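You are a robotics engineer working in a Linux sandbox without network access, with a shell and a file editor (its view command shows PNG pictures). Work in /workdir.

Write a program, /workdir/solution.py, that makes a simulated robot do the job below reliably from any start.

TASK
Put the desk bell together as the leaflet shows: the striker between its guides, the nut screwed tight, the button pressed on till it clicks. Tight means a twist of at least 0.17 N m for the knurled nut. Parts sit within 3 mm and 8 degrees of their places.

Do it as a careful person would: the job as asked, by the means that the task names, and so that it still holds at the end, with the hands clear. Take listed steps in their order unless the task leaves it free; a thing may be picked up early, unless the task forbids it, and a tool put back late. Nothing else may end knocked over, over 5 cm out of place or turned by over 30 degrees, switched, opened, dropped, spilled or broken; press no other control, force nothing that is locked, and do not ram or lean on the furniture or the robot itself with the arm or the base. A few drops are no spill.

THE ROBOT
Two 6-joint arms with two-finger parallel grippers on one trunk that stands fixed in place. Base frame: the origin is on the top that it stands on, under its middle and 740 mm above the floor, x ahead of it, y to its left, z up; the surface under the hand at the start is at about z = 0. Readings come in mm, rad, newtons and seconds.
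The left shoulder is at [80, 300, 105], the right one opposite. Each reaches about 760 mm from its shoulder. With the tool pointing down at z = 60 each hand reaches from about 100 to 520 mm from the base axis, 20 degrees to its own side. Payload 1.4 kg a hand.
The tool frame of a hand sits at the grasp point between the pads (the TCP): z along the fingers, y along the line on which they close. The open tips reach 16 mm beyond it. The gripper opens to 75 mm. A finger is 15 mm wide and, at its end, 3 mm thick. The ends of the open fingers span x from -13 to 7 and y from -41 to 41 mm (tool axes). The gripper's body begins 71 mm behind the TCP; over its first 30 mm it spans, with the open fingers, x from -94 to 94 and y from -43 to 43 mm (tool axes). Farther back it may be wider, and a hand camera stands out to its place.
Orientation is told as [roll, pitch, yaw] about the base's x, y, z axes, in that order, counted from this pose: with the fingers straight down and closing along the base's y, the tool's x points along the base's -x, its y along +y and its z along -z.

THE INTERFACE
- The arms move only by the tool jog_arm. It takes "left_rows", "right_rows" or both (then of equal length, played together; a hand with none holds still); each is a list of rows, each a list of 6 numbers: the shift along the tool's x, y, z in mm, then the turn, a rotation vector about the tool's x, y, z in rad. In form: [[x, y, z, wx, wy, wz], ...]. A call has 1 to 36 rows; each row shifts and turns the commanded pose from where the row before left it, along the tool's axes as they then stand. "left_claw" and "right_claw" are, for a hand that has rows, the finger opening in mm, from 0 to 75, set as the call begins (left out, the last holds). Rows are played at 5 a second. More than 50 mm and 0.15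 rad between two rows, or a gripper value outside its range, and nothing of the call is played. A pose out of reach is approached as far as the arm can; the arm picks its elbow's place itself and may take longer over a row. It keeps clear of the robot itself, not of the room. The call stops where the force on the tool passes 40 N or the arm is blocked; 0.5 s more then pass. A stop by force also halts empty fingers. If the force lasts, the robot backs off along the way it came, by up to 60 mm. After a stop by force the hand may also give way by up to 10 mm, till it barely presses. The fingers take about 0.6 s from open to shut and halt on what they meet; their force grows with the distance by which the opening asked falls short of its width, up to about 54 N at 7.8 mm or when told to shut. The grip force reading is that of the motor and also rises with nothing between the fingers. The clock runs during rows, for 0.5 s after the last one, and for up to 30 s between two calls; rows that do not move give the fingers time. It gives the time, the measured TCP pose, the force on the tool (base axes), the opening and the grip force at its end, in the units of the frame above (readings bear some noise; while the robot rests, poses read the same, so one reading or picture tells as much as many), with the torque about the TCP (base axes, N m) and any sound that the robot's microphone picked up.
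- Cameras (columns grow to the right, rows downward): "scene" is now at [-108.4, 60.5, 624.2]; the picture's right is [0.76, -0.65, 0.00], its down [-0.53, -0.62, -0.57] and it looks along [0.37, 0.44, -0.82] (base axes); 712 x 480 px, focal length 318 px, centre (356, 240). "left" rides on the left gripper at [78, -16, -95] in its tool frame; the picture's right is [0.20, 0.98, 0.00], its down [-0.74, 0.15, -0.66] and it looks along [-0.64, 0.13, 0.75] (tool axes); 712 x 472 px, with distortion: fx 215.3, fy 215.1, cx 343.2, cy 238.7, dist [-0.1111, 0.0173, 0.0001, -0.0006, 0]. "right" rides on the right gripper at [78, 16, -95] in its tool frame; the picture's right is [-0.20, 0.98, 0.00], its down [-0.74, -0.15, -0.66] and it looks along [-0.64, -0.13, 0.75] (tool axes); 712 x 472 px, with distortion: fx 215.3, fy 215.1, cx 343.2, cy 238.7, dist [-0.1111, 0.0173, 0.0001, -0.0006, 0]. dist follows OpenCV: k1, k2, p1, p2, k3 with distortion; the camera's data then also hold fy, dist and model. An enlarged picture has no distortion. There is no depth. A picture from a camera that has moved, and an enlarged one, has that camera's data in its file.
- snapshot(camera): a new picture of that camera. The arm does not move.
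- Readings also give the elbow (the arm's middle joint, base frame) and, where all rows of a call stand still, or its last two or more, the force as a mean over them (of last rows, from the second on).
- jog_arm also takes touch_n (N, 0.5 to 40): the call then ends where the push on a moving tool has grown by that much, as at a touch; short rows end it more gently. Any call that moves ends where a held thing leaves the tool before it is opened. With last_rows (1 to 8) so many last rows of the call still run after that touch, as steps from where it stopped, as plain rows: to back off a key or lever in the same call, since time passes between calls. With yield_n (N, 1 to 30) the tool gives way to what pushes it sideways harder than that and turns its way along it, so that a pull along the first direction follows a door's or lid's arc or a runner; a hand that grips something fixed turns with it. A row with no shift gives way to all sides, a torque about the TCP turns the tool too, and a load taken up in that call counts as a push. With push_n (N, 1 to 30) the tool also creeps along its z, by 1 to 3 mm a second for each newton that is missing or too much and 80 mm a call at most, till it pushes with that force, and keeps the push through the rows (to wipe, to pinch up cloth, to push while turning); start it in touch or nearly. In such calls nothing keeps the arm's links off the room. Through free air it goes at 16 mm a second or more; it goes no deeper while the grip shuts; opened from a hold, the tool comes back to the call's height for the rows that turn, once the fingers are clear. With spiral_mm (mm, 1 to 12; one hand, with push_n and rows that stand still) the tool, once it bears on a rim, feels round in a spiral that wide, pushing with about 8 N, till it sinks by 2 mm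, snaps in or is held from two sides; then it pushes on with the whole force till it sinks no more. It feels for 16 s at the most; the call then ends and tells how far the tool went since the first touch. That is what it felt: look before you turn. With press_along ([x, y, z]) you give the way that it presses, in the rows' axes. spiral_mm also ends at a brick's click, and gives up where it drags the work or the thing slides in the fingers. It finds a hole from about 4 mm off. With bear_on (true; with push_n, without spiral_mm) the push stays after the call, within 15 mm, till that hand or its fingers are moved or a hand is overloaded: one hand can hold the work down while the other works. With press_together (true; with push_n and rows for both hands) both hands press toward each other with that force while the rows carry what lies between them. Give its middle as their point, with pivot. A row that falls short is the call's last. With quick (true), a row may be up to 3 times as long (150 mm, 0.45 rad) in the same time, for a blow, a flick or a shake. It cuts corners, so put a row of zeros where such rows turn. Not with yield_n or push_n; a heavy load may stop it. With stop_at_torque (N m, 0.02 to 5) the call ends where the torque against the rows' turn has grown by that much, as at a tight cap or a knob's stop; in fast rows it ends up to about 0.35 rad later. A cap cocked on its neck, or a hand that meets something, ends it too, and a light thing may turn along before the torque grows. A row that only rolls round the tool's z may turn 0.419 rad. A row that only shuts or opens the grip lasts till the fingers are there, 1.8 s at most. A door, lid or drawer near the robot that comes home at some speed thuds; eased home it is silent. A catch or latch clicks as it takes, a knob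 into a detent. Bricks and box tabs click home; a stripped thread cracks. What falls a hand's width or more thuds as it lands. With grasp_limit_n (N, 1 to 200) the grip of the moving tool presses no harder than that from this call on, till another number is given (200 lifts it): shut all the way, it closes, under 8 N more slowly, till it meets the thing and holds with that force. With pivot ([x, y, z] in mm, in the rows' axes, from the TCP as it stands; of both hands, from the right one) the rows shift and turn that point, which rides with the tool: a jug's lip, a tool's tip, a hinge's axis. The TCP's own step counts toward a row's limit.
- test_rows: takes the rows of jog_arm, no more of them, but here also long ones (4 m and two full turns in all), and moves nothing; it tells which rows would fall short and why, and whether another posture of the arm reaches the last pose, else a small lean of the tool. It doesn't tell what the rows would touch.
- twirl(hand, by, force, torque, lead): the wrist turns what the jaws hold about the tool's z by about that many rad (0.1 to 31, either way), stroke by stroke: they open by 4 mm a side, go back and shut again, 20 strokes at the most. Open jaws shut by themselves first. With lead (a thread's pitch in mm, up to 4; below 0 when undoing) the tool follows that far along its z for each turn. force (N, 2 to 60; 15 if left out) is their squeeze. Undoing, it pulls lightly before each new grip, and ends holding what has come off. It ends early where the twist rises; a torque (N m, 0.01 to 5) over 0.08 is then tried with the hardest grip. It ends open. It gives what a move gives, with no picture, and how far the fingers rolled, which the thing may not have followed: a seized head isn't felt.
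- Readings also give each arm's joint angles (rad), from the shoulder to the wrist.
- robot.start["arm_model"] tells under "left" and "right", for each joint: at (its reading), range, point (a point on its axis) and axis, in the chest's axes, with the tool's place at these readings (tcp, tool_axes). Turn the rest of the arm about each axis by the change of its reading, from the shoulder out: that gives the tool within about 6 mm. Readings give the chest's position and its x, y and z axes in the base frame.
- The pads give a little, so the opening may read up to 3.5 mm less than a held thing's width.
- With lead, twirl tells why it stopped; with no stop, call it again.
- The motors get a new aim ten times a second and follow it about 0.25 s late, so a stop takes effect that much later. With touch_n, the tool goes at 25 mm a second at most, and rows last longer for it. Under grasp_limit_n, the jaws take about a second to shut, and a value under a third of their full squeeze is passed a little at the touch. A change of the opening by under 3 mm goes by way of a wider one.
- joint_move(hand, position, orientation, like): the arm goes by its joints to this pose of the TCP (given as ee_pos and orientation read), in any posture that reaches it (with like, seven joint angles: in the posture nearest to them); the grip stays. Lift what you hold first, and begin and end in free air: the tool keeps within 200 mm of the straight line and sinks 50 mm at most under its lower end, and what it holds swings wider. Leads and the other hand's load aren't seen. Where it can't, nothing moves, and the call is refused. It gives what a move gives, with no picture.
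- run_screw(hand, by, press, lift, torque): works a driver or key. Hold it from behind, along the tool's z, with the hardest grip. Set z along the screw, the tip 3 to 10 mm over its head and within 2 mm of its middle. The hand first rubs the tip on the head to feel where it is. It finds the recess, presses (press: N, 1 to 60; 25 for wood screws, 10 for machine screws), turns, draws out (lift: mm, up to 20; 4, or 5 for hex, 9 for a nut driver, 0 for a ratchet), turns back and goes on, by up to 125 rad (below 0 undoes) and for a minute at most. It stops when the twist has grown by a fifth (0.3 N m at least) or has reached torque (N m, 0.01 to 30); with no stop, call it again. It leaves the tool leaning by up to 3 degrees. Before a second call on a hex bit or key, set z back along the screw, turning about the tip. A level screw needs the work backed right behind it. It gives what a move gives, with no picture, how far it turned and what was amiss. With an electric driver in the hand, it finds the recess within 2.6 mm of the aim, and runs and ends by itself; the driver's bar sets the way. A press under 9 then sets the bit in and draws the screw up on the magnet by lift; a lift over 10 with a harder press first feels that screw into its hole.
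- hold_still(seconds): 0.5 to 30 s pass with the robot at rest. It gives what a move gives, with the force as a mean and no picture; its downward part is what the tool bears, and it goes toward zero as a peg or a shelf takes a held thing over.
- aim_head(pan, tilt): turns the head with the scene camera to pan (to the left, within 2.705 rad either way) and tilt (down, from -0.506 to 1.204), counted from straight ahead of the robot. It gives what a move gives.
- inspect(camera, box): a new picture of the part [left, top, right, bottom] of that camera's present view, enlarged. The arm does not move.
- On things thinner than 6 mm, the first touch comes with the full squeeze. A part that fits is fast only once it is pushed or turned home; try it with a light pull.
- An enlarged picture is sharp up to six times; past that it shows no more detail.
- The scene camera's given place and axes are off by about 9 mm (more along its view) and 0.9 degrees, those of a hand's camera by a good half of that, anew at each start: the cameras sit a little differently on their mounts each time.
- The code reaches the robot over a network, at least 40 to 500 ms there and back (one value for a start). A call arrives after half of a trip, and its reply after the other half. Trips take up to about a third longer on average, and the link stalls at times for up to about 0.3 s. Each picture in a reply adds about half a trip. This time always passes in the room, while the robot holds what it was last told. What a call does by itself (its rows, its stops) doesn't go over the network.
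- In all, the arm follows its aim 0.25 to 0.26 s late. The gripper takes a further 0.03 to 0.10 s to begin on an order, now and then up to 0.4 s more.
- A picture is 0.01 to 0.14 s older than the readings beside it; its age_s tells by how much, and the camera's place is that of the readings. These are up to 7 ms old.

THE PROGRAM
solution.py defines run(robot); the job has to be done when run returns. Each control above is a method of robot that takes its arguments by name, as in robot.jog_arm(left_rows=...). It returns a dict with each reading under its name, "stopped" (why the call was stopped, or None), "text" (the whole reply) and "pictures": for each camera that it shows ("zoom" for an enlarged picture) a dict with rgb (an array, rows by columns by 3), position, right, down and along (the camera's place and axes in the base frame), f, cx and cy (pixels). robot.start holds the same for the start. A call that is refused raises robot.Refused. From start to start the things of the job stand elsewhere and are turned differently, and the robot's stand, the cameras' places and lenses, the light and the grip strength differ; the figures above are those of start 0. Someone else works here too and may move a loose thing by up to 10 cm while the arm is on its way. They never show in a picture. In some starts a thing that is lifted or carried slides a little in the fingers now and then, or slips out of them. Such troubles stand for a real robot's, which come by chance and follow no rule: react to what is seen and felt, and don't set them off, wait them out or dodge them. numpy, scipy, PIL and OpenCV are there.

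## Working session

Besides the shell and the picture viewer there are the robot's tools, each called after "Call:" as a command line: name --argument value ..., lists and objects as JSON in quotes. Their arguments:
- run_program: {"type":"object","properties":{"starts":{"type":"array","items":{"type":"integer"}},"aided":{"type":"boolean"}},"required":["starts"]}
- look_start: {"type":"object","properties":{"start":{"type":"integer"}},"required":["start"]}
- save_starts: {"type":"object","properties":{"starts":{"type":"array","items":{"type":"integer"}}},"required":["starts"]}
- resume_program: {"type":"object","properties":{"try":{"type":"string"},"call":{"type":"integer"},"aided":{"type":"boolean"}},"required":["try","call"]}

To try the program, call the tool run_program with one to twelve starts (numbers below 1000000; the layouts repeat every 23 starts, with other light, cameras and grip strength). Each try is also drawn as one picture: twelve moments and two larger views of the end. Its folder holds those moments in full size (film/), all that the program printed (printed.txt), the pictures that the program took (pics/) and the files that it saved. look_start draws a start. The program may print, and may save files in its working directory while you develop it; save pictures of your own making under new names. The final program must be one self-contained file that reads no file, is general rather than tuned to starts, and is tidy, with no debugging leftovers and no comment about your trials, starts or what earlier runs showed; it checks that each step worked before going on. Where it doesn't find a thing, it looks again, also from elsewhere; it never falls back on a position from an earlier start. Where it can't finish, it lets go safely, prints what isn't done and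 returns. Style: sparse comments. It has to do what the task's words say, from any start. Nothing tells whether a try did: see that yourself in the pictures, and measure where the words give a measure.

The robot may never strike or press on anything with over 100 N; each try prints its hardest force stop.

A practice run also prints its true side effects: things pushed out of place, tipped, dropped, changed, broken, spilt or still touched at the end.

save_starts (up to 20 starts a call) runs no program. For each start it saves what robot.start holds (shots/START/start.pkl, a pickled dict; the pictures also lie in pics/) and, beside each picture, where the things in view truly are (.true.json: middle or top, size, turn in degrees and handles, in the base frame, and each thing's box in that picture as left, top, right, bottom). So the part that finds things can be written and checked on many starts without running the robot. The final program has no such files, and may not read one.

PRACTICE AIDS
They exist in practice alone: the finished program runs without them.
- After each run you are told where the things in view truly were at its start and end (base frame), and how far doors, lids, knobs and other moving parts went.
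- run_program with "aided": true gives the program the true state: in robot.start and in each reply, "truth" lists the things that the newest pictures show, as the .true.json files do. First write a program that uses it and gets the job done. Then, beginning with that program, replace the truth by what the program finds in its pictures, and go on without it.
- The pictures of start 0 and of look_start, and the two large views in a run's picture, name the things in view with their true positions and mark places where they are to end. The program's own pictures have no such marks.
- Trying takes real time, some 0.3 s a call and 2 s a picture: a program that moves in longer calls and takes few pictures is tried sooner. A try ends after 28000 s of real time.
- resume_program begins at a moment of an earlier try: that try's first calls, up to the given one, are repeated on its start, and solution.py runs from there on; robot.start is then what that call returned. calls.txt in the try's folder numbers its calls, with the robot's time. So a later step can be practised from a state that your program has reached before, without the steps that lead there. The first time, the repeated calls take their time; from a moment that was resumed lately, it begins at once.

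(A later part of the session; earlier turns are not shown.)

```bash
cd /workdir && ls -la src tmp | head -120 && wc -l src/*.py && cat mk.sh
```

```text
src:
total 140
drwxr-xr-x 2 agent agent  4096 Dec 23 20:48 .
drwxr-xr-x 8 agent agent  4096 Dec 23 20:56 ..
-rw-r--r-- 1 agent agent  4851 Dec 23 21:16 a_kin.py
-rw-r--r-- 1 agent agent 11446 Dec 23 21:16 b_vis.py
-rw-r--r-- 1 agent agent  4328 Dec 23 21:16 c_parts.py
-rw-r--r-- 1 agent agent 12663 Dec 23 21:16 d_body.py
-rw-r--r-- 1 agent agent  8453 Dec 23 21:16 e_plan.py
-rw-r--r-- 1 agent agent 10374 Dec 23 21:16 f_eye.py
-rw-r--r-- 1 agent agent  6594 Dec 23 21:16 g_scout.py
-rw-r--r-- 1 agent agent 16163 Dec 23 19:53 h_job.py
-rw-r--r-- 1 agent agent   252 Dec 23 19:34 t1.py
-rw-r--r-- 1 agent agent  2522 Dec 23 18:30 t2.py
-rw-r--r-- 1 agent agent  2606 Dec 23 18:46 t3.py
-rw-r--r-- 1 agent agent  1461 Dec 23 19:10 t4.py
-rw-r--r-- 1 agent agent   986 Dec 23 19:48 t5.py
-rw-r--r-- 1 agent agent  2035 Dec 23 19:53 t6.py
-rw-r--r-- 1 agent agent  1550 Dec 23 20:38 t7.py
-rw-r--r-- 1 agent agent  1533 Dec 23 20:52 t8.py
-rw-r--r-- 1 agent agent  4170 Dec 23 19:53 z_dev.py

tmp:
total 31904
drwxr-xr-x 4 agent agent    4096 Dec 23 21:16 .
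drwxr-xr-x 8 agent agent    4096 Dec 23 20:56 ..
-rw-r--r-- 1 agent agent 2049065 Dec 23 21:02 a.png
-rw-r--r-- 1 agent agent  618622 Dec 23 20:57 b.png
-rw-r--r-- 1 agent agent   66956 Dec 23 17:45 cal.pkl
-rw-r--r-- 1 agent agent 6246346 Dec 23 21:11 cands0.pkl
-rw-r--r-- 1 agent agent 5949356 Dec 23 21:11 cands1.pkl
-rw-r--r-- 1 agent agent     352 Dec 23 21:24 d0.log
-rw-r--r-- 1 agent agent     290 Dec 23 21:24 d1.log
-rw-r--r-- 1 agent agent    2351 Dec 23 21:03 d1.py
-rw-r--r-- 1 agent agent    1426 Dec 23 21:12 d2.py
-rw-r--r-- 1 agent agent    1588 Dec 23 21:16 d3.py
-rw-r--r-- 1 agent agent     130 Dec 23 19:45 ed.py
-rw-r--r-- 1 agent agent     573 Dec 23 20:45 fitself.py
-rw-r--r-- 1 agent agent    1236 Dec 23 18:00 fr.py
-rw-r--r-- 1 agent agent   39324 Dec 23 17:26 j0.npz
-rw-r--r-- 1 agent agent   39324 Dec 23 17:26 j2.npz
-rw-r--r-- 1 agent agent     941 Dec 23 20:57 l1.py
-rw-r--r-- 1 agent agent    1115 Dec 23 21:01 l2.py
-rw-r--r-- 1 agent agent     507 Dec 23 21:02 l3.py
-rw-r--r-- 1 agent agent 4435199 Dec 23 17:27 m.png
-rw-r--r-- 1 agent agent 1623393 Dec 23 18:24 m0.png
-rw-r--r-- 1 agent agent 2554760 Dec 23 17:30 m1.png
-rw-r--r-- 1 agent agent 2704434 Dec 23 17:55 m14.png
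-rw-r--r-- 1 agent agent 2416900 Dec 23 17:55 m19.png
-rw-r--r-- 1 agent agent 2496236 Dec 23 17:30 m2.png
-rw-r--r-- 1 agent agent    1123 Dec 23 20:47 others.py
-rw-r--r-- 1 agent agent 1303922 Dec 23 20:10 ov.png
-rw-r--r-- 1 agent agent     817 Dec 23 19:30 p.py
-rw-r--r-- 1 agent agent    1055 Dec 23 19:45 pl.py
-rw-r--r-- 1 agent agent    1563 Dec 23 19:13 reach.py
drwxr-xr-x 2 agent agent    4096 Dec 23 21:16 src_bak1
drwxr-xr-x 2 agent agent    4096 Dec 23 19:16 src_v1
-rw-r--r-- 1 agent agent     276 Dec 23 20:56 sv.py
-rw-r--r-- 1 agent agent     650 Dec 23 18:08 t.py
-rw-r--r-- 1 agent agent     317 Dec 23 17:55 v1.py
-rw-r--r-- 1 agent agent     843 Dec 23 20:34 way.py
  151 src/a_kin.py
  218 src/b_vis.py
   74 src/c_parts.py
  267 src/d_body.py
  160 src/e_plan.py
  176 src/f_eye.py
  111 src/g_scout.py
  322 src/h_job.py
    7 src/t1.py
   48 src/t2.py
   53 src/t3.py
   24 src/t4.py
   23 src/t5.py
   46 src/t6.py
   26 src/t7.py
   31 src/t8.py
   74 src/z_dev.py
 1811 total
cd /workdir/src; cat [a-h]_*.py z_dev.py > ../solution.py
if [ -n "$2" ]; then echo "CP = '$(cat ../runs/$2*/cp_$3.txt)'" >> ../solution.py; grep "checkpoint $3" ../runs/$2*/printed.txt; fi
cat $1 >> ../solution.py; python -c "import ast;ast.parse(open('../solution.py').read())"
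```

```bash
cd /workdir && cat src/a_kin.py src/b_vis.py
```

```text
import itertools
import re

import cv2
import numpy as np
from scipy.spatial.transform import Rotation as Rot

PI = np.pi
UP = np.array([0.0, 0.0, 1.0])
DOWN = np.diag([-1.0, 1.0, -1.0])


class Failed(Exception):
    """The job can't be finished."""


    """A step has to be begun anew."""


def rot(v):
    return cv2.Rodrigues(np.asarray(v, float).reshape(3, 1))[0]


def rotvec(R):
    return Rot.from_matrix(R).as_rotvec()


def pose(R, p):
    T = np.eye(4)
    T[:3, :3], T[:3, 3] = R, p
    return T


def inv(T):
    return pose(T[:3, :3].T, -T[:3, :3].T @ T[:3, 3])


def apply(T, P):
    return np.asarray(P, float) @ T[:3, :3].T + T[:3, 3]


def unit(v):
    return np.asarray(v, float) / np.linalg.norm(v)


def shifted(T, d):
    return pose(T[:3, :3], T[:3, 3] + d)


def upright(p=(0, 0, 0), yaw=0.0):
    return pose(rot(UP * yaw), p)


def turned(T, turn, point):
    """The pose turned about a point; both are given in the frame that it stands in."""
    R = rot(turn)
    return pose(R, point - R @ point) @ T


def yaw_of(T):
    return np.arctan2(T[1, 0], T[0, 0])


def lean_of(T):
    return np.arccos(np.clip(T[2, 2], -1, 1))


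def wrap(a):
    return (a + PI) % (2 * PI) - PI


def read_pose(r):
    return pose(Rot.from_euler('xyz', r['left_orientation']).as_matrix() @ DOWN, r['left_ee_pos'])


def camera_pose(pic):
    return pose(Rot.from_matrix(np.c_[pic['right'], pic['down'], pic['along']]).as_matrix(), pic['position'])


class Chain:
    """The left arm's six joints, from the model that the robot gives."""

    def __init__(self, start):
        m, live = start['arm_model']['left'], [0, 1, 3, 4, 5, 6]
        C, c = np.array(start['chest axes'], float).T, np.array(start['chest position'], float)
        self.q0 = np.array(m['at'])[live]
        self.lo, self.hi = np.array(m['range'])[live].T
        self.axes = np.array([unit(C @ m['axis'][j]) for j in live])
        self.points = np.array([C @ m['point'][j] + c for j in live])
        self.T0 = pose(Rot.from_matrix(C @ np.array(m['tool_axes']).T).as_matrix(), C @ m['tcp'] + c)
        T, _, p = self.frames(np.array([0, 0, 1, 1, 1, 0]) * PI / 2)
        wrist = np.array([p[5, 0], p[5, 1], p[4, 2]])
        self.base, self.level, self.wrist = p[0, :2], T[:3, :3], apply(inv(T), wrist)
        flat = [x[0] - p[0, 0] + 1j * x[2] for x in (p[1], p[2], p[3], wrist)]
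        self.shoulder, (self.upper, self.fore, self.neck) = flat[0], np.diff(flat)

    def frames(self, q):
        R, p = np.eye(3), np.zeros(3)
        axes, points = [], []
        for a, o, d in zip(self.axes, self.points, q - self.q0):
            axes.append(R @ a)
            points.append(R @ o + p)
            S = rot(a * d)
            R, p = R @ S, p + R @ (o - S @ o)
        return pose(R, p) @ self.T0, np.array(axes), np.array(points)

    def fk(self, q):
        return self.frames(q)[0]

    def jacobian(self, q, X):
        _, axes, points = self.frames(q)
        return np.vstack([np.cross(axes, X - points).T, axes.T])

    def weight(self, q):
        """Rough torque of gravity on each joint, N m."""
        T, axes, p = self.frames(q)
        centres = np.array([(p[1] + p[2]) / 2, (p[2] + p[3]) / 2, p[4], p[5], apply(T, [-35, 0, -110])])
        mass = np.array([1.4, 1.0, 0.45, 0.4, 0.8]) * (np.arange(1, 6) >= np.arange(6)[:, None])
        moment = mass @ centres - mass.sum(1)[:, None] * p
        return 0.00981 * (moment[:, 0] * axes[:, 1] - moment[:, 1] * axes[:, 0])

    def rough(self, T):
        """Joint angles for a tool pose, elbow up; None where the arm is too short."""
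        w = apply(T, self.wrist)
        d = w[:2] - self.base
        az = np.arctan2(d[1], d[0])
        E = rot(-az * UP) @ T[:3, :3] @ self.level.T
        pitch, roll = np.arctan2(E[0, 2], E[2, 2]), np.arcsin(np.clip(-E[1, 2], -1, 1))
        v = np.hypot(*d) + 1j * w[2] - self.neck * np.exp(-1j * pitch) - self.shoulder
        a, b = abs(self.upper), abs(self.fore)
        c = (a * a + abs(v) ** 2 - b * b) / (2 * a * abs(v))
        if abs(c) >= 0.995:
            return None
        upper = a * np.exp(1j * (np.angle(v) + np.arccos(c)))
        q2, q23 = np.angle(self.upper / upper), np.angle(self.fore / (v - upper))
        return np.array([-az, q2, q23 - q2 + PI / 2, pitch - q23 + PI / 2, roll + PI / 2, np.arctan2(E[1, 0], E[1, 1])])

    def solve(self, T, q=None):
        q = self.rough(T) if q is None else q
        if q is None:
            raise Again('a pose is out of reach')
        for _ in range(3):
            A = self.fk(q)
            gap = np.r_[T[:3, 3] - A[:3, 3], rotvec(T[:3, :3] @ A[:3, :3].T)]
            q = q + np.linalg.lstsq(self.jacobian(q, A[:3, 3]), gap, rcond=1e-5)[0]
        return q

    def polar(self, p):
        d = p[:2] - self.base
        return np.hypot(*d), np.arctan2(d[1], d[0])


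class Lathe:
    """A solid of revolution: (radius, height, sharp) corners, running out, up and in."""

    def __init__(self, corners, at=(0, 0, 0), step=0.5):
        p = np.array(corners, float)
        self.r, self.z, self.sharp = p.T
        self.at = np.array(at, float)
        d = np.roll(p[:, :2], -1, 0) - p[:, :2]
        self.length = np.maximum(np.hypot(*d.T), 1e-6)
        self.d = d / self.length[:, None]
        self.n = np.c_[self.d[:, 1], -self.d[:, 0]]
        count = (2 * PI * self.r / step).astype(int)
        self.ring = np.repeat(np.arange(len(p)), count)
        self.angle = np.concatenate([(np.arange(k) + 0.37 * i % 1) * 2 * PI / max(k, 1) for i, k in enumerate(count)])
        count = np.round(self.length / step).astype(int) * (self.r + np.roll(self.r, -1) > 0) * (abs(self.n[:, 0]) > 0.05)
        self.wall = np.repeat(np.arange(len(p)), count)
        self.share = np.concatenate([(np.arange(k) + 0.5) / max(k, 1) for k in count])
        self.z0 = self.z.min() - 0.3
        grid = np.zeros((int((self.z.max() - self.z0) * 10) + 5, int(self.r.max() * 10) + 5), np.uint8)
        cv2.fillPoly(grid, [np.int32(np.c_[self.r, self.z - self.z0] * 160)], 1, shift=4)
        self.grid = cv2.erode(grid, np.ones((3, 3), np.uint8)).astype(bool)

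    def edges(self, eye):
        eye = eye - self.at
        rho, phi, h = np.hypot(eye[0], eye[1]) + 1e-6, np.arctan2(eye[1], eye[0]), eye[2]
        i, t = self.ring, self.angle
        a, b = (n[:, 0] * (rho * np.cos(t) - self.r[i]) + n[:, 1] * (h - self.z[i]) > 0 for n in (self.n[i - 1], self.n[i]))
        keep = (a != b) | (a & (self.sharp[i] > 0))
        i, t, j = i[keep], t[keep] + phi, self.wall
        c = (self.n[j, 0] * self.r[j] - self.n[j, 1] * (h - self.z[j])) / (self.n[j, 0] * rho)
        keep = abs(c) < 1
        j, s, u = np.tile(j[keep], 2), np.tile(self.share[keep], 2), phi + np.r_[np.arccos(c[keep]), -np.arccos(c[keep])]
        k, s, w = np.r_[i, j], np.r_[np.zeros(len(i)), s * self.length[j]], np.r_[t, u]
        r, z = self.r[k] + s * self.d[k, 0], self.z[k] + s * self.d[k, 1]
        along = np.r_[np.c_[-np.sin(t), np.cos(t), 0 * t], np.c_[self.d[j, 0] * np.cos(u), self.d[j, 0] * np.sin(u), self.d[j, 1]]]
        return np.c_[r * np.cos(w), r * np.sin(w), z] + self.at, along

    def holds(self, X):
        X = X - self.at.astype(np.float32)
        i = np.clip((X[..., 2] - self.z0) * 10 + 0.5, 0, self.grid.shape[0] - 1).astype(np.int32)
        j = np.minimum(np.hypot(X[..., 0], X[..., 1]) * 10 + 0.5, self.grid.shape[1] - 1).astype(np.int32)
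        return self.grid[i, j]


class Wire:
    """Straight edges along the given runs of corners, and a test for what lies inside their solid."""

    def __init__(self, runs, holds=lambda X: np.zeros(X.shape[:-1], bool), step=0.5):
        P, D = [], []
        for run in runs:
            for a, b in zip(run, run[1:]):
                k = max(1, int(np.linalg.norm(np.subtract(b, a)) / step))
                P.append(a + np.outer((np.arange(k) + 0.5) / k, np.subtract(b, a)))
                D.append(np.tile(unit(np.subtract(b, a)), (k, 1)))
        self.P, self.D, self.holds = np.concatenate(P), np.concatenate(D), holds

    def edges(self, eye):
        return self.P, self.D


class Screen:
    """A lifted solid that only hides what lies behind it."""

    def __init__(self, solid, lift):
        self.holds = lambda X: solid.holds(X - np.float32(UP * lift))

    def edges(self, eye):
        return np.zeros((2, 0, 3))


def rectangle(x0, x1, y0, y1, z):
    return [(x0, y0, z), (x1, y0, z), (x1, y1, z), (x0, y1, z), (x0, y0, z)]


MARCH = np.r_[np.arange(0.4, 8, 0.6), np.arange(8, 60, 1.5), np.arange(60, 135, 3)].astype(np.float32)


def outline(solids, eye, hiding=()):
    """Edge points and their directions as seen from eye; hiding lists (solids, pose in this frame) in the way."""
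    P, D = (np.concatenate(x) for x in zip(*(s.edges(eye) for s in solids)))
    ray = eye - P
    ray /= np.linalg.norm(ray, axis=1, keepdims=True)
    X = (P[:, None] + ray[:, None] * MARCH[:, None]).astype(np.float32)
    hidden = np.zeros(len(P), bool)
    for group, T in [(solids, np.eye(4))] + list(hiding):
        Y = (X - T[:3, 3].astype(np.float32)) @ T[:3, :3].astype(np.float32)
        for s in group:
            hidden |= s.holds(Y).any(1)
    return P[~hidden], D[~hidden]


class View:
    """A picture without distortion; poses given to its methods are in its camera's frame."""

    def __init__(self, pic):
        self.rgb, self.f, self.c = pic['rgb'], pic['f'], np.array([pic['cx'], pic['cy']]) - 0.5
        self.size = np.array(self.rgb.shape[1::-1])
        x = np.sqrt(self.rgb.astype(np.float32) + 6)
        x *= 10 / np.percentile(x[::8, ::8], 75)
        self.img = cv2.GaussianBlur(x @ np.float32([[.3, 1.1, .5], [.5, -1.1, .5], [.2, 0, -1]]), (0, 0), 0.8)
        self.evidence = {}

    def pixel(self, X):
        return self.c + self.f * X[..., :2] / np.maximum(X[..., 2:], 1.0)

    def draw(self, solids, T, hiding=(), margin=2):
        back = inv(T)
        P, D = outline(solids, back[:3, 3], [(s, back @ H) for s, H in hiding])
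        u = self.pixel(apply(T, P))
        d = self.pixel(apply(T, P + 0.1 * D)) - u
        n = np.c_[d[:, 1], -d[:, 0]] / (np.linalg.norm(d, axis=1, keepdims=True) + 1e-9)
        ok = ((u > margin) & (u < self.size - 1 - margin)).all(1)
        return P[ok], u[ok], n[ok]

    def probe(self, u, n, reach):
        """Offset along n and strength of the likeliest edge within reach pixels."""
        s = np.arange(-reach - 2, reach + 3, dtype=np.float32)
        line = 0
        for side in (-2, -1, 0, 1, 2):
            g = np.float32((u + side * np.c_[-n[:, 1], n[:, 0]])[:, None] + n[:, None] * s[:, None])
            line = line + cv2.remap(self.img, g[..., 0], g[..., 1], cv2.INTER_LINEAR, borderMode=cv2.BORDER_REPLICATE) / 5
        g = np.linalg.norm(line[:, 2:] - line[:, :-2], axis=2) / 2
        mid = g[:, 1:-1]
        peak = (mid >= g[:, :-2]) & (mid > g[:, 2:])
        k = np.argmax(peak * mid / (mid + 0.15) * np.exp(-0.5 * (s[2:-2] / (0.8 * reach)) ** 2), 1)
        i = np.arange(len(u))
        a, b, c = g[i, k], g[i, k + 1], g[i, k + 2]
        return s[2:-2][k] + np.clip(0.5 * (a - c) / np.minimum(a - 2 * b + c, -1e-6), -0.5, 0.5), b * peak[i, k]

    def refine(self, solids, T, lean=0.01, spin=1e-3, hiding=(), reaches=(6, 4, 3, 2, 2)):
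        """The pose that lays the outline on the picture's edges, and the share of the outline that meets one."""
        first, W = T, 1 / np.r_[30, 30, 30, lean, lean, spin] ** 2
        for reach in reaches:
            P, u, n = self.draw(solids, T, hiding)
            if len(P) < 15:
                return T, 0.0
            off, g = self.probe(u, n, reach)
            goal, strong = (u * n).sum(1) + off, g ** 2 / (g ** 2 + 0.07 ** 2)
            for _ in range(4):
                X = apply(T, P)
                e = goal - (self.pixel(X) * n).sum(1)
                a = np.c_[n, -(n * X[:, :2]).sum(1) / X[:, 2]] * (self.f / X[:, 2:]) @ T[:3, :3]
                J = np.c_[a, np.cross(P, a)]
                w = 0.3 * strong / (1 + (e / (0.3 * reach)) ** 2) ** 2
                D = inv(T) @ first
                d = np.linalg.solve(J.T @ (J * w[:, None]) + np.diag(W), J.T @ (w * e) + W * np.r_[D[:3, 3], rotvec(D[:3, :3])])
                T = T @ pose(rot(d[3:]), d[:3])
        return T, float(np.mean(strong * np.exp(-0.5 * (e / 0.8) ** 2)))

    def maps(self, k):
        """Edge evidence in twelve directions at 1/k size."""
        if k not in self.evidence:
            img = cv2.resize(self.img, None, fx=1 / k, fy=1 / k, interpolation=cv2.INTER_AREA)
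            img = cv2.GaussianBlur(img, (0, 0), 0.5)
            gx, gy = cv2.Sobel(img, -1, 1, 0, scale=1 / 8), cv2.Sobel(img, -1, 0, 1, scale=1 / 8)
            xx, xy, yy = (gx * gx).sum(2), (gx * gy).sum(2), (gy * gy).sum(2)
            self.evidence[k] = []
            for a in np.arange(12) * PI / 12:
                c, s = np.float32(np.cos(a)), np.float32(np.sin(a))
                g = np.sqrt(np.maximum(c * c * xx + 2 * c * s * xy + s * s * yy, 0))
                g = np.maximum(g - 1.5 * np.sqrt(np.maximum(xx + yy - g * g, 0)), 0)
                g = g / (g + 0.12)
                self.evidence[k].append(cv2.GaussianBlur(g, (0, 0), 0.7) - 0.7 * cv2.GaussianBlur(g, (0, 0), 4))
        return self.evidence[k]

    def score(self, P, D, poses, k):
        """Mean edge evidence at points P with directions D, for each of many poses."""
        maps, R = np.array(self.maps(k)), poses[:, :3, :3].transpose(0, 2, 1)
        X = P @ R + poses[:, None, :3, 3]
        u = self.pixel(X)
        d = self.pixel(X + 0.1 * D @ R) - u
        way = np.round(np.arctan2(-d[..., 0], d[..., 1]) * 12 / PI).astype(int) % 12
        u = np.round((u + 0.5) / k - 0.5).astype(int)
        v = np.clip(u, 0, np.array(maps.shape[:0:-1]) - 1)
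        return (maps[way, v[..., 1], v[..., 0]] * (u == v).all(-1)).mean(1)

    def colours(self, u):
        """How much lighter, warmer and redder an outline is within than round it, and how warm it is round it."""
        masks = [np.zeros(self.rgb.shape[:2], np.uint8) for _ in range(3)]
        for mask, scale in zip(masks, (0.9, 1.3, 1.9)):
            cv2.fillConvexPoly(mask, cv2.convexHull(np.int32(u.mean(0) + (u - u.mean(0)) * scale)), 1)
        inner, outer = (np.log(np.median(np.r_[self.rgb[m], [[99, 99, 99]]], 0) + 8) for m in (masks[0] > 0, masks[2] > masks[1]))
        d = inner - outer
        return d.mean(), d[0] - d[2], d[0] - d[1], outer[0] - outer[2]

    def seek(self, solids, guesses, span, hiding=(), best=3, k=3, least=-1.0):
        """Slides each guessed pose up to span mm across the picture; gives the best few poses."""
        R = int(np.clip(span * self.f / guesses[0][2, 3] / k, 2, 120))
        pad = 2 * R + 2
        maps = [cv2.copyMakeBorder(m, pad, pad, pad, pad, cv2.BORDER_CONSTANT, value=0.02) for m in self.maps(k)]
        found = []
        for T in guesses:
            P, u, n = self.draw(solids, T, hiding, margin=-R * k)
            if len(P) < 15:
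                continue
            pick = np.linspace(0, len(P) - 1, min(len(P), 220)).astype(int)
            way = np.round(np.arctan2(n[pick, 1], n[pick, 0]) * 12 / PI).astype(int) % 12
            S = np.zeros((2 * R + 1, 2 * R + 1), np.float32)
            for (x, y), m in zip(np.round((u[pick] + 0.5) / k - 0.5).astype(int) + pad, way):
                S += maps[m][y - R:y + R + 1, x - R:x + R + 1]
            depth = apply(T, P.mean(0))[2]
            for _ in range(2):
                y, x = np.unravel_index(S.argmax(), S.shape)
                found.append((S[y, x] / len(pick), shifted(T, np.array([x - R, y - R, 0]) * k * depth / self.f)))
                cv2.circle(S, (int(x), int(y)), 4, -1e3, -1)
        return [T for score, T in sorted(found, key=lambda c: -c[0])[:best] if score > least]

    def find(self, solids, guesses, span, hiding=(), best=3, k=3, **freedom):
        tries = self.seek(solids, guesses, span, hiding, best, k) if span else guesses
        fits = [self.refine(solids, T, hiding=hiding, **freedom) for T in tries]
        return max(fits, key=lambda c: c[1], default=(guesses[0], 0.0))


def at_depths(T, point, scales):
    """The pose moved along the line of sight to one of its points."""
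    return [shifted(T, apply(T, point) * (s - 1)) for s in scales]
```

```bash
cd /workdir && cat src/c_parts.py src/d_body.py
```

```text
# Shapes in mm, each standing on z = 0 with its axis along z.

def tube(radius, height, bore, lift=0.0):
    return Lathe([(bore + 0.85, 0, 0), (radius, 0, 0), (radius, height, 1), (bore + 0.85, height, 1),
                  (bore, height - 0.85, 1), (bore, 0.85, 0)], UP * lift)


def fingers(width, margin=0.4):
    def holds(X):
        x, y, up = X[..., 0], abs(X[..., 1]) - width / 2, 15.7 - X[..., 2]
        return np.min([up, y - 0.1, np.maximum(2.7 + 0.178 * up, 0.415 * up - 3.8) - y, 6.7 - x, 0.8 * x + 4.4 + 0.62 * up], 0) > -margin

    corners = [(-29.4, 0.1, -15), (-5.5, 0.1, 15.6), (6.1, 0.1, 15.74), (6.7, 2.76, 15.8), (6.7, 7.72, -12), (6.7, 18.53, -38)]
    return [Wire([[(x, s * (width / 2 + y), z) for x, y, z in corners] for s in (-1, 1)], holds, step=0.7)]


class Part:
    """tips: height of the fingertips when it is gripped; entry: height of the place that first meets the bell;
    seat: its height on the bell; rest: its height where it waits."""

    def __init__(self, name, solids, radius, height, tips=0.0, squeeze=20, entry=0.0, seat=0.0, rest=0.0):
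        self.name, self.solids, self.radius, self.height = name, solids, radius, height
        self.tips, self.squeeze, self.entry, self.seat, self.rest = tips, squeeze, entry, seat, rest
        self.middle, self.showing = UP * height * 0.7, solids


POST_TOP = 55.0
HAMMER = np.array([17.75, 0, 0])
TIP = np.array([0, 0, 15.8])

GUIDES = Wire([rectangle(12.9, 23.1, s * 6.36, s * 8.93, 18.2) for s in (-1, 1)])
FOOT = Part('foot', [Lathe([(0, 0, 0), (42, 0, 0), (42, 6.2, 1), (36, 11.2, 0), (26, 12.5, 0), (0, 12.5, 0)], step=1.2),
                     Lathe([(0, 12.5, 0), (4.9, 12.5, 0), (4.9, 42.4, 1), (4.9, 53.6, 0), (3.9, 55, 1), (3.35, 55, 1),
                            (2.44, 53.8, 1), (2.44, 20, 0), (0, 20, 0)])], 42, POST_TOP)
STRIKER = Part('striker', [tube(8.95, 4, 5.3), Lathe([(0, 0, 0), (5.5, 0, 0), (5.5, 13.2, 0), (4, 15.1, 1), (0, 15.1, 0)], HAMMER)],
               8.95, 15, tips=0.0, seat=13)
SPACER = Part('spacer', [tube(8.44, 22, 5.32)], 8.44, 22, tips=13.5, seat=17)
WASHER = Part('washer', [Lathe([(5.37, 0, 0), (10.96, 0, 0), (10.96, 4.05, 1), (5.37, 4.05, 1)])], 11, 4, tips=-2.0, squeeze=12, seat=39, rest=14)
GONG = Part('gong', [Lathe([(27.5, 0, 0), (29, 0, 0), (29, 7, 0), (28.9, 9, 0), (28.6, 11, 0), (28, 13, 0), (27.2, 15, 0), (26.1, 17, 0),
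                           (24.7, 19, 0), (23.45, 20.5, 0), (22, 22, 0), (20.3, 23.35, 0), (18.3, 24.6, 0), (15.5, 25.9, 0),
                           (12.5, 26.8, 0), (9, 27.45, 0), (5.35, 27.8, 1), (5.35, 26.5, 0)], step=0.9)],
            29, 28, tips=0.0, entry=26.3, seat=17)
NUT = Part('nut', [tube(12.43, 9.6, 5.13)], 12.5, 10, tips=1.5, seat=45)
STEM = [(1.95, 40, 0), (4.5, 40, 0), (4.5, 49.1, 1), (2, 49.1, 0), (2, 54.2, 0), (1.15, 55, 1), (0, 55, 0)]
PLUNGER = Part('plunger', [Lathe([(0, 0, 0), (1.1, 0, 0), (1.95, 1, 0)] + STEM, step=0.4)], 4.5, 55, tips=42, seat=20, rest=8)
BUTTON = Part('button', [Lathe([(0, 0, 0), (8, 0, 0), (8, 9.9, 1), (5, 12, 0), (0, 12, 0)])], 8, 12, tips=2.0, squeeze=40, seat=69)
ORDER = [STRIKER, SPACER, WASHER, GONG, NUT, PLUNGER, BUTTON]
STRIKER.middle = np.array([6.0, 0, 4])
PLUNGER.showing = [Lathe([(0, 19, 0), (1.95, 19, 0)] + STEM, step=0.4)]
SOCKET = Lathe([(0, 0, 0), (6.5, 0, 0), (6.5, 18, 1), (3.2, 18, 1), (3.2, 10, 0), (0, 10, 0)])


def has_colour(part, light, warm, red, ground):
    if part in (WASHER, PLUNGER):
        return red > 0.4 if part is WASHER else ground > 0.4 and red < 0.3
    if part in (STRIKER, NUT):
        return warm > 0.4 and red < 0.4 and ground < 0.45
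    low, high = {FOOT: (-3, -0.4), BUTTON: (-3, -0.85), GONG: (-0.75, 0.3), SPACER: (-0.7, 0.3)}[part]
    return low < light < high and abs(warm) < 0.2 and ground < 0.45


def leaflet():
    turn = np.arange(13) * PI / 6
    runs = [rectangle(-210, 210, 0, 306, 0)] + [[(-201, s, 0), (201, s, 0)] for s in (96.5, 185.5, 273.5)]
    runs += [[(x, s, 0), (x, 273.5, 0)] for x, s in ((-100.5, 96.5), (0, 8.5), (100.5, 96.5))]
    runs += [np.c_[100 + 35 * np.cos(turn), 46.5 + 35 * np.sin(turn), 0 * turn]]
    runs = [apply(pose(rot([PI / 3, 0, 0]), LEAFLET_EDGE), run) for run in runs]
    return Wire([runs[0], runs[-1]], step=16), Wire(runs[1:-1], step=8)


LEAFLET_EDGE = np.array([0, -96.5, 0])
LEAFLET = leaflet()


class Body:
    """Where the hand and its camera truly are: a Kalman filter, fed with sightings of the thing at hand.

    State: each joint's offset, sag under weight, play and passing error; the camera's turn about the fingertips;
    the place of the thing."""

    SLOP = np.array([1.0, 1.2, 1.2, 2.0, 2.0, 2.0]) / 1000

    def __init__(self, chain, mount):
        self.chain, self.seat, self.thing, self.last = chain, mount, None, chain.q0
        self.x = np.r_[np.zeros(6), np.array([0, 0.7, 2, 7, 8, 0]) / 1000, 0.42, 0.03, 0.1, 0.08, 0.08, 0.03, np.zeros(12)]
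        self.P = np.diag(np.r_[np.array([10, 20, 25, 35, 35, 35, 0, 1, 1, 3, 3, 0]) / 1000, 0.12, np.full(5, 0.05),
                               self.SLOP, np.full(3, 0.005), np.ones(3)] ** 2)

    @property
    def play(self):
        return self.x[12:18]

    @property
    def mount(self):
        R = rot(self.x[24:27])
        return pose(R, TIP - R @ TIP) @ self.seat

    def offset(self, q):
        return self.x[:6] + self.x[6:12] * self.chain.weight(q) + self.x[18:24]

    def links(self, q, aim):
        return q + self.offset(q) - self.play * np.clip(aim - q, -0.05, 0.05)

    def moved(self, q):
        keep = np.ones(30)
        keep[18:24] = np.exp(-abs(q - self.last) / 0.15 - abs(q - self.last).max() / 0.4)
        self.x, self.P, self.last = self.x * keep, self.P * np.outer(keep, keep), q
        self.P[18:24, 18:24] += np.diag((1 - keep[18:24] ** 2) * self.SLOP ** 2)

    def expect(self, thing, p, across, height):
        self.thing, self.x[27:] = thing, p
        self.P[27:], self.P[:, 27:] = 0, 0
        self.P[27:, 27:] = np.diag([across, across, height]) ** 2

    def touched(self, by):
        self.P[27:29, 27:29] += np.eye(2) * by ** 2

    def learn(self, q, aim, point, lift, depth, axis=None):
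        """Takes in a point (camera frame) seen lift mm above the thing's foot, and perhaps the upright's direction.
        Returns False, and changes nothing, where that is too unlike what is known."""
        x0, loads = self.x.copy(), np.r_[np.ones(6), self.chain.weight(q), -np.clip(aim - q, -0.05, 0.05), np.ones(6)]
        n = 3 if axis is None else 5
        for _ in range(3):
            T, axes, points = self.chain.frames(self.links(q, aim))
            C = T @ self.mount
            W, a = apply(C, point), C[:3, :3] @ (UP if axis is None else axis)
            axes = np.r_[axes, T[:3, :3].T]
            J = np.r_[np.cross(axes, W - np.r_[points, [apply(T, TIP)] * 3]).T, np.cross(axes, a).T[:2]]
            H = np.c_[np.tile(J[:, :6], 4) * loads, J[:, 6:], -np.eye(5, 3)][:n]
            sight = np.r_[W - C[:3, 3], 0, 0] * depth
            R = (np.diag([0.12, 0.12, 0.12, 0.005, 0.005]) ** 2 + np.outer(sight, sight))[:n, :n]
            r = np.r_[self.x[27:] + UP * lift - W, -a[:2]][:n] + H @ (self.x - x0)
            S = np.linalg.inv(H @ self.P @ H.T + R)
            K = self.P @ H.T @ S
            self.x = x0 + K @ r
        self.surprise = r @ S @ r
        if self.surprise > 30:
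            self.x = x0
            return False
        self.P = self.P - K @ H @ self.P
        self.P = (self.P + self.P.T) / 2
        return True


class Arm:
    """Moves the left arm by true joint angles, leading each joint by its friction."""

    LEAST = np.array([2.5, 12, 8, 8, 7, 6]) / 1000
    STIFF = np.array([65, 65, 70, 10, 10, 10]) * 1000

    def __init__(self, robot):
        self.robot, self.chain = robot, Chain(robot.start)
        self.lens = robot.start['pictures']['left']
        self.body = Body(self.chain, inv(read_pose(robot.start)) @ camera_pose(self.lens))
        self.q, self.clicked = self.chain.q0, False
        self.take(robot.start)
        self.aim, self.extra, self.adrift = self.q.copy(), np.zeros((3, 6)), False

    def take(self, reply):
        self.reply, self.width = reply, reply['left_grip_width']
        self.q = self.chain.solve(read_pose(reply), np.array(reply['left_joint angles'])[[0, 1, 3, 4, 5, 6]])
        self.body.moved(self.q)
        return self.listen(reply)

    def listen(self, reply):
        self.clicked |= bool(re.search('snap|click', reply.get('heard') or ''))
        return reply

    @property
    def links(self):
        return self.body.links(self.q, self.aim)

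    @property
    def tool(self):
        return self.chain.fk(self.links)

    @property
    def camera(self):
        return self.tool @ self.body.mount

    def slack(self, links):
        if links is None:
            return -1.0
        q = links - self.body.x[:6]
        return min((q - self.chain.lo).min(), (self.chain.hi - q).min()) - 0.045

    def friction(self, q, way):
        load = abs(self.chain.weight(q))
        band = (np.array([9, 10, 8, 18.5, 19, 16]) + np.array([0, 2, 2, 9, 7, 0]) * load) / 1000
        return np.array([2, -3, -3, 0, 1, 1]) / 1000 + way * band + self.extra[way.astype(int), range(6)]

    def aims(self, path):
        """The motors' aims for a path of true angles; a joint that has nowhere to go is left slack."""
        held, way, out = self.links, np.zeros(6), []
        for links in path:
            d = links - held
            go = (abs(d) > 0.002) | (d * way > 0)
            way, held = np.sign(d) * go, np.where(go, links, held)
            out.append(held - self.body.offset(held) + (1 + self.body.play) * self.friction(held, way))
        return out, way

    def rows(self, aims):
        rows, last, T = [], self.aim, self.chain.fk(self.aim)
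        for aim in aims:
            D = inv(T) @ self.chain.fk(aim)
            n = int(max(np.linalg.norm(D[:3, 3]) / 46, np.linalg.norm(rotvec(D[:3, :3])) / 0.14)) + 1
            for q in np.linspace(last, aim, n + 1)[1:]:
                D, T = inv(T), self.chain.fk(q)
                D = D @ T
                rows.append((q, np.r_[D[:3, 3], rotvec(D[:3, :3])].tolist()))
            last = aim
        return rows

    def play(self, aims, **options):
        rows = self.rows(aims)
        for i in range(0, len(rows), 36):
            reply = self.take(self.robot.jog_arm(left_rows=[row for _, row in rows[i:i + 36]], **options))
            self.aim = rows[i:i + 36][-1][0]
            if reply['stopped'] or 'out of reach' in reply['text']:
                self.rest()
                return False
        return True

    def rest(self):
        """Commands the pose that the arm has, since a call that is cut short leaves the command unknown."""
        T, self.aim = self.chain.fk(self.q), self.q.copy()
        try:
            self.take(self.robot.joint_move(hand='left', position=T[:3, 3].tolist(), like=np.insert(self.q, 2, 0).tolist(),
                                            orientation=Rot.from_matrix(T[:3, :3] @ DOWN).as_euler('xyz').tolist()))
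            self.adrift = False
        except self.robot.Refused:
            self.adrift = True

    def allows(self, path, lead_in=0):
        """Whether the robot would play a path of true angles, where that comes near its base."""
        poses = [self.chain.fk(q) for q in [self.aim] + [links - self.body.offset(links) for links in path]]
        if min(self.chain.polar(T[:3, 3])[0] for T in poses[1 + lead_in:]) > 240:
            return True
        rows = [np.r_[D[:3, 3], rotvec(D[:3, :3])].tolist() for D in (inv(A) @ B for A, B in zip(poses, poses[1:]))]
        short = self.listen(self.robot.test_rows(left_rows=rows)).get('left hand would fall short', '')
        return all(int(row) <= lead_in for row in re.findall(r'\d+', short.split('(')[0]))

    def follow(self, path, free=True, **options):
        aims, way = self.aims(path)
        before = self.q
        done = self.play(aims, **options)
        if done and free:
            miss = self.aim - self.q - self.friction(self.q, way)
            told = ((self.q - before) * way > 0.012) & (abs(miss) < 0.015)
            self.extra[way.astype(int), range(6)] += 0.25 * miss * told
        return done

    def bear(self, path, point, forces):
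        """Follows a path from its first pose on while the tool presses down at a point."""
        aims = []
        for a, b, force in zip(path, path[1:], np.broadcast_to(forces, len(path) - 1)):
            lead = self.friction(b, np.sign(b - a) * (abs(b - a) > 0.0007))
            aims.append(b - self.body.offset(b) + lead - force * self.chain.jacobian(b, point)[2] / self.STIFF)
        return self.play(aims)

    def relax(self):
        self.play([self.aim + (self.q - self.aim) * s for s in (0.4, 0.8, 1)])

    def steps(self, A, B, speed):
        far = max(np.linalg.norm(B[:3, 3] - A[:3, 3]), 330 * np.linalg.norm(rotvec(A[:3, :3].T @ B[:3, :3])))
        n = max(3, int(np.ceil(5 * far / speed)))
        return 0.5 - 0.5 * np.cos(PI * np.arange(1, n + 1) / n)

    def straight(self, T, speed=50, start=None):
        A = self.tool if start is None else start
        turn = rotvec(A[:3, :3].T @ T[:3, :3])
        return [self.chain.solve(pose(A[:3, :3] @ rot(turn * s), A[:3, 3] + (T[:3, 3] - A[:3, 3]) * s))
                for s in self.steps(A, T, speed)]

    def swing(self, a, b, speed=150):
        return [a + (b - a) * s for s in self.steps(self.chain.fk(a), self.chain.fk(b), speed)]

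    def line(self, T, speed=50, **options):
        return self.follow(self.straight(T, speed), **options)

    def grip(self, opening, rows=3, **options):
        self.play([self.aim] * rows, left_claw=float(np.clip(opening, 0, 75)), **options)
        return self.width

    def sink(self, point, depth):
        """Lowers a point of the tool by the shoulder alone, which keeps the other joints from jerking."""
        links = self.links
        turn = -depth / self.chain.jacobian(links, apply(self.tool, point))[2, 1]
        return self.follow([links + np.eye(6)[1] * turn * s for s in (0.3, 0.7, 1)], free=False)

    def aside(self, point, target):
        """How far a point of the tool would pass from the target if it sank to it."""
        X = apply(self.tool, point)
        way = self.chain.jacobian(self.links, (X + target) / 2)[:3, 1]
        return (target - X - way * (target - X)[2] / way[2])[:2]

    def centre(self, point, target, R, within, tries=6, rigid=(12, 12, 1)):
        """Brings a point of the tool over the target by steps of the joints that can make them most finely;
        rigid weighs a turn away from the orientation R against a shift."""
        least = self.LEAST.copy()
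        for _ in range(tries):
            miss, links = self.aside(point, target), self.links
            if np.linalg.norm(miss) < within:
                return True
            J = self.chain.jacobian(links, apply(self.tool, point))
            J[:2] -= np.outer(J[:2, 1] / J[2, 1], J[2])
            J *= np.r_[1, 1, 0.12, rigid][:, None]
            goal = np.r_[miss, 0, rotvec(R @ self.tool[:3, :3].T) * rigid]
            best = goal @ goal, np.zeros(6)
            for joints in itertools.chain(*(itertools.combinations((0, 2, 3, 4, 5), n) for n in (1, 2))):
                j, step = list(joints), np.zeros(6)
                step[j] = np.linalg.lstsq(J[:, j], goal, rcond=None)[0]
                step = np.sign(step) * np.maximum(abs(step), least)
                cost = ((J @ step - goal) ** 2).sum() + ((J[:2, j] * 0.3 * least[j]) ** 2).sum()
                if cost < best[0] and self.slack(links + step) > -0.02:
                    best = cost, step
            step = best[1]
            if not step.any():
                break
            self.follow([links + step] * 2, free=False)
            least = np.where((self.links - links) * step < 0.3 * step ** 2, abs(step) + 0.3 * least, least)
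        return np.linalg.norm(self.aside(point, target)) < within

    def picture(self, points, camera='left', lens=None):
        """An enlarged picture that holds these points (camera frame)."""
        lens = lens or self.lens
        size, pixels = np.array(lens['rgb'].shape[1::-1]), through(lens, points)
        lo, hi = np.clip(pixels.min(0), 0, size), np.clip(pixels.max(0), 0, size)
        half = size / 2 * np.clip(((hi - lo) / size).max(), 1 / 6, 1)
        mid = np.clip((lo + hi) / 2, half, size - half)
        box = [int(round(x)) for x in np.r_[mid - half, mid + half]]
        return View(self.listen(self.robot.inspect(camera=camera, box=box))['pictures']['zoom'])


def through(lens, points):
    """Pixels of points (camera frame) in a camera's whole picture."""
    x = points[:, :2] / np.maximum(points[:, 2:], 0.3 * np.linalg.norm(points, axis=1, keepdims=True))
    rr, (k1, k2) = np.minimum((x * x).sum(1, keepdims=True), 3), lens.get('dist', (0, 0))[:2]
    return [lens['cx'], lens['cy']] + lens['f'] * x * (1 + k1 * rr + k2 * rr * rr)
```

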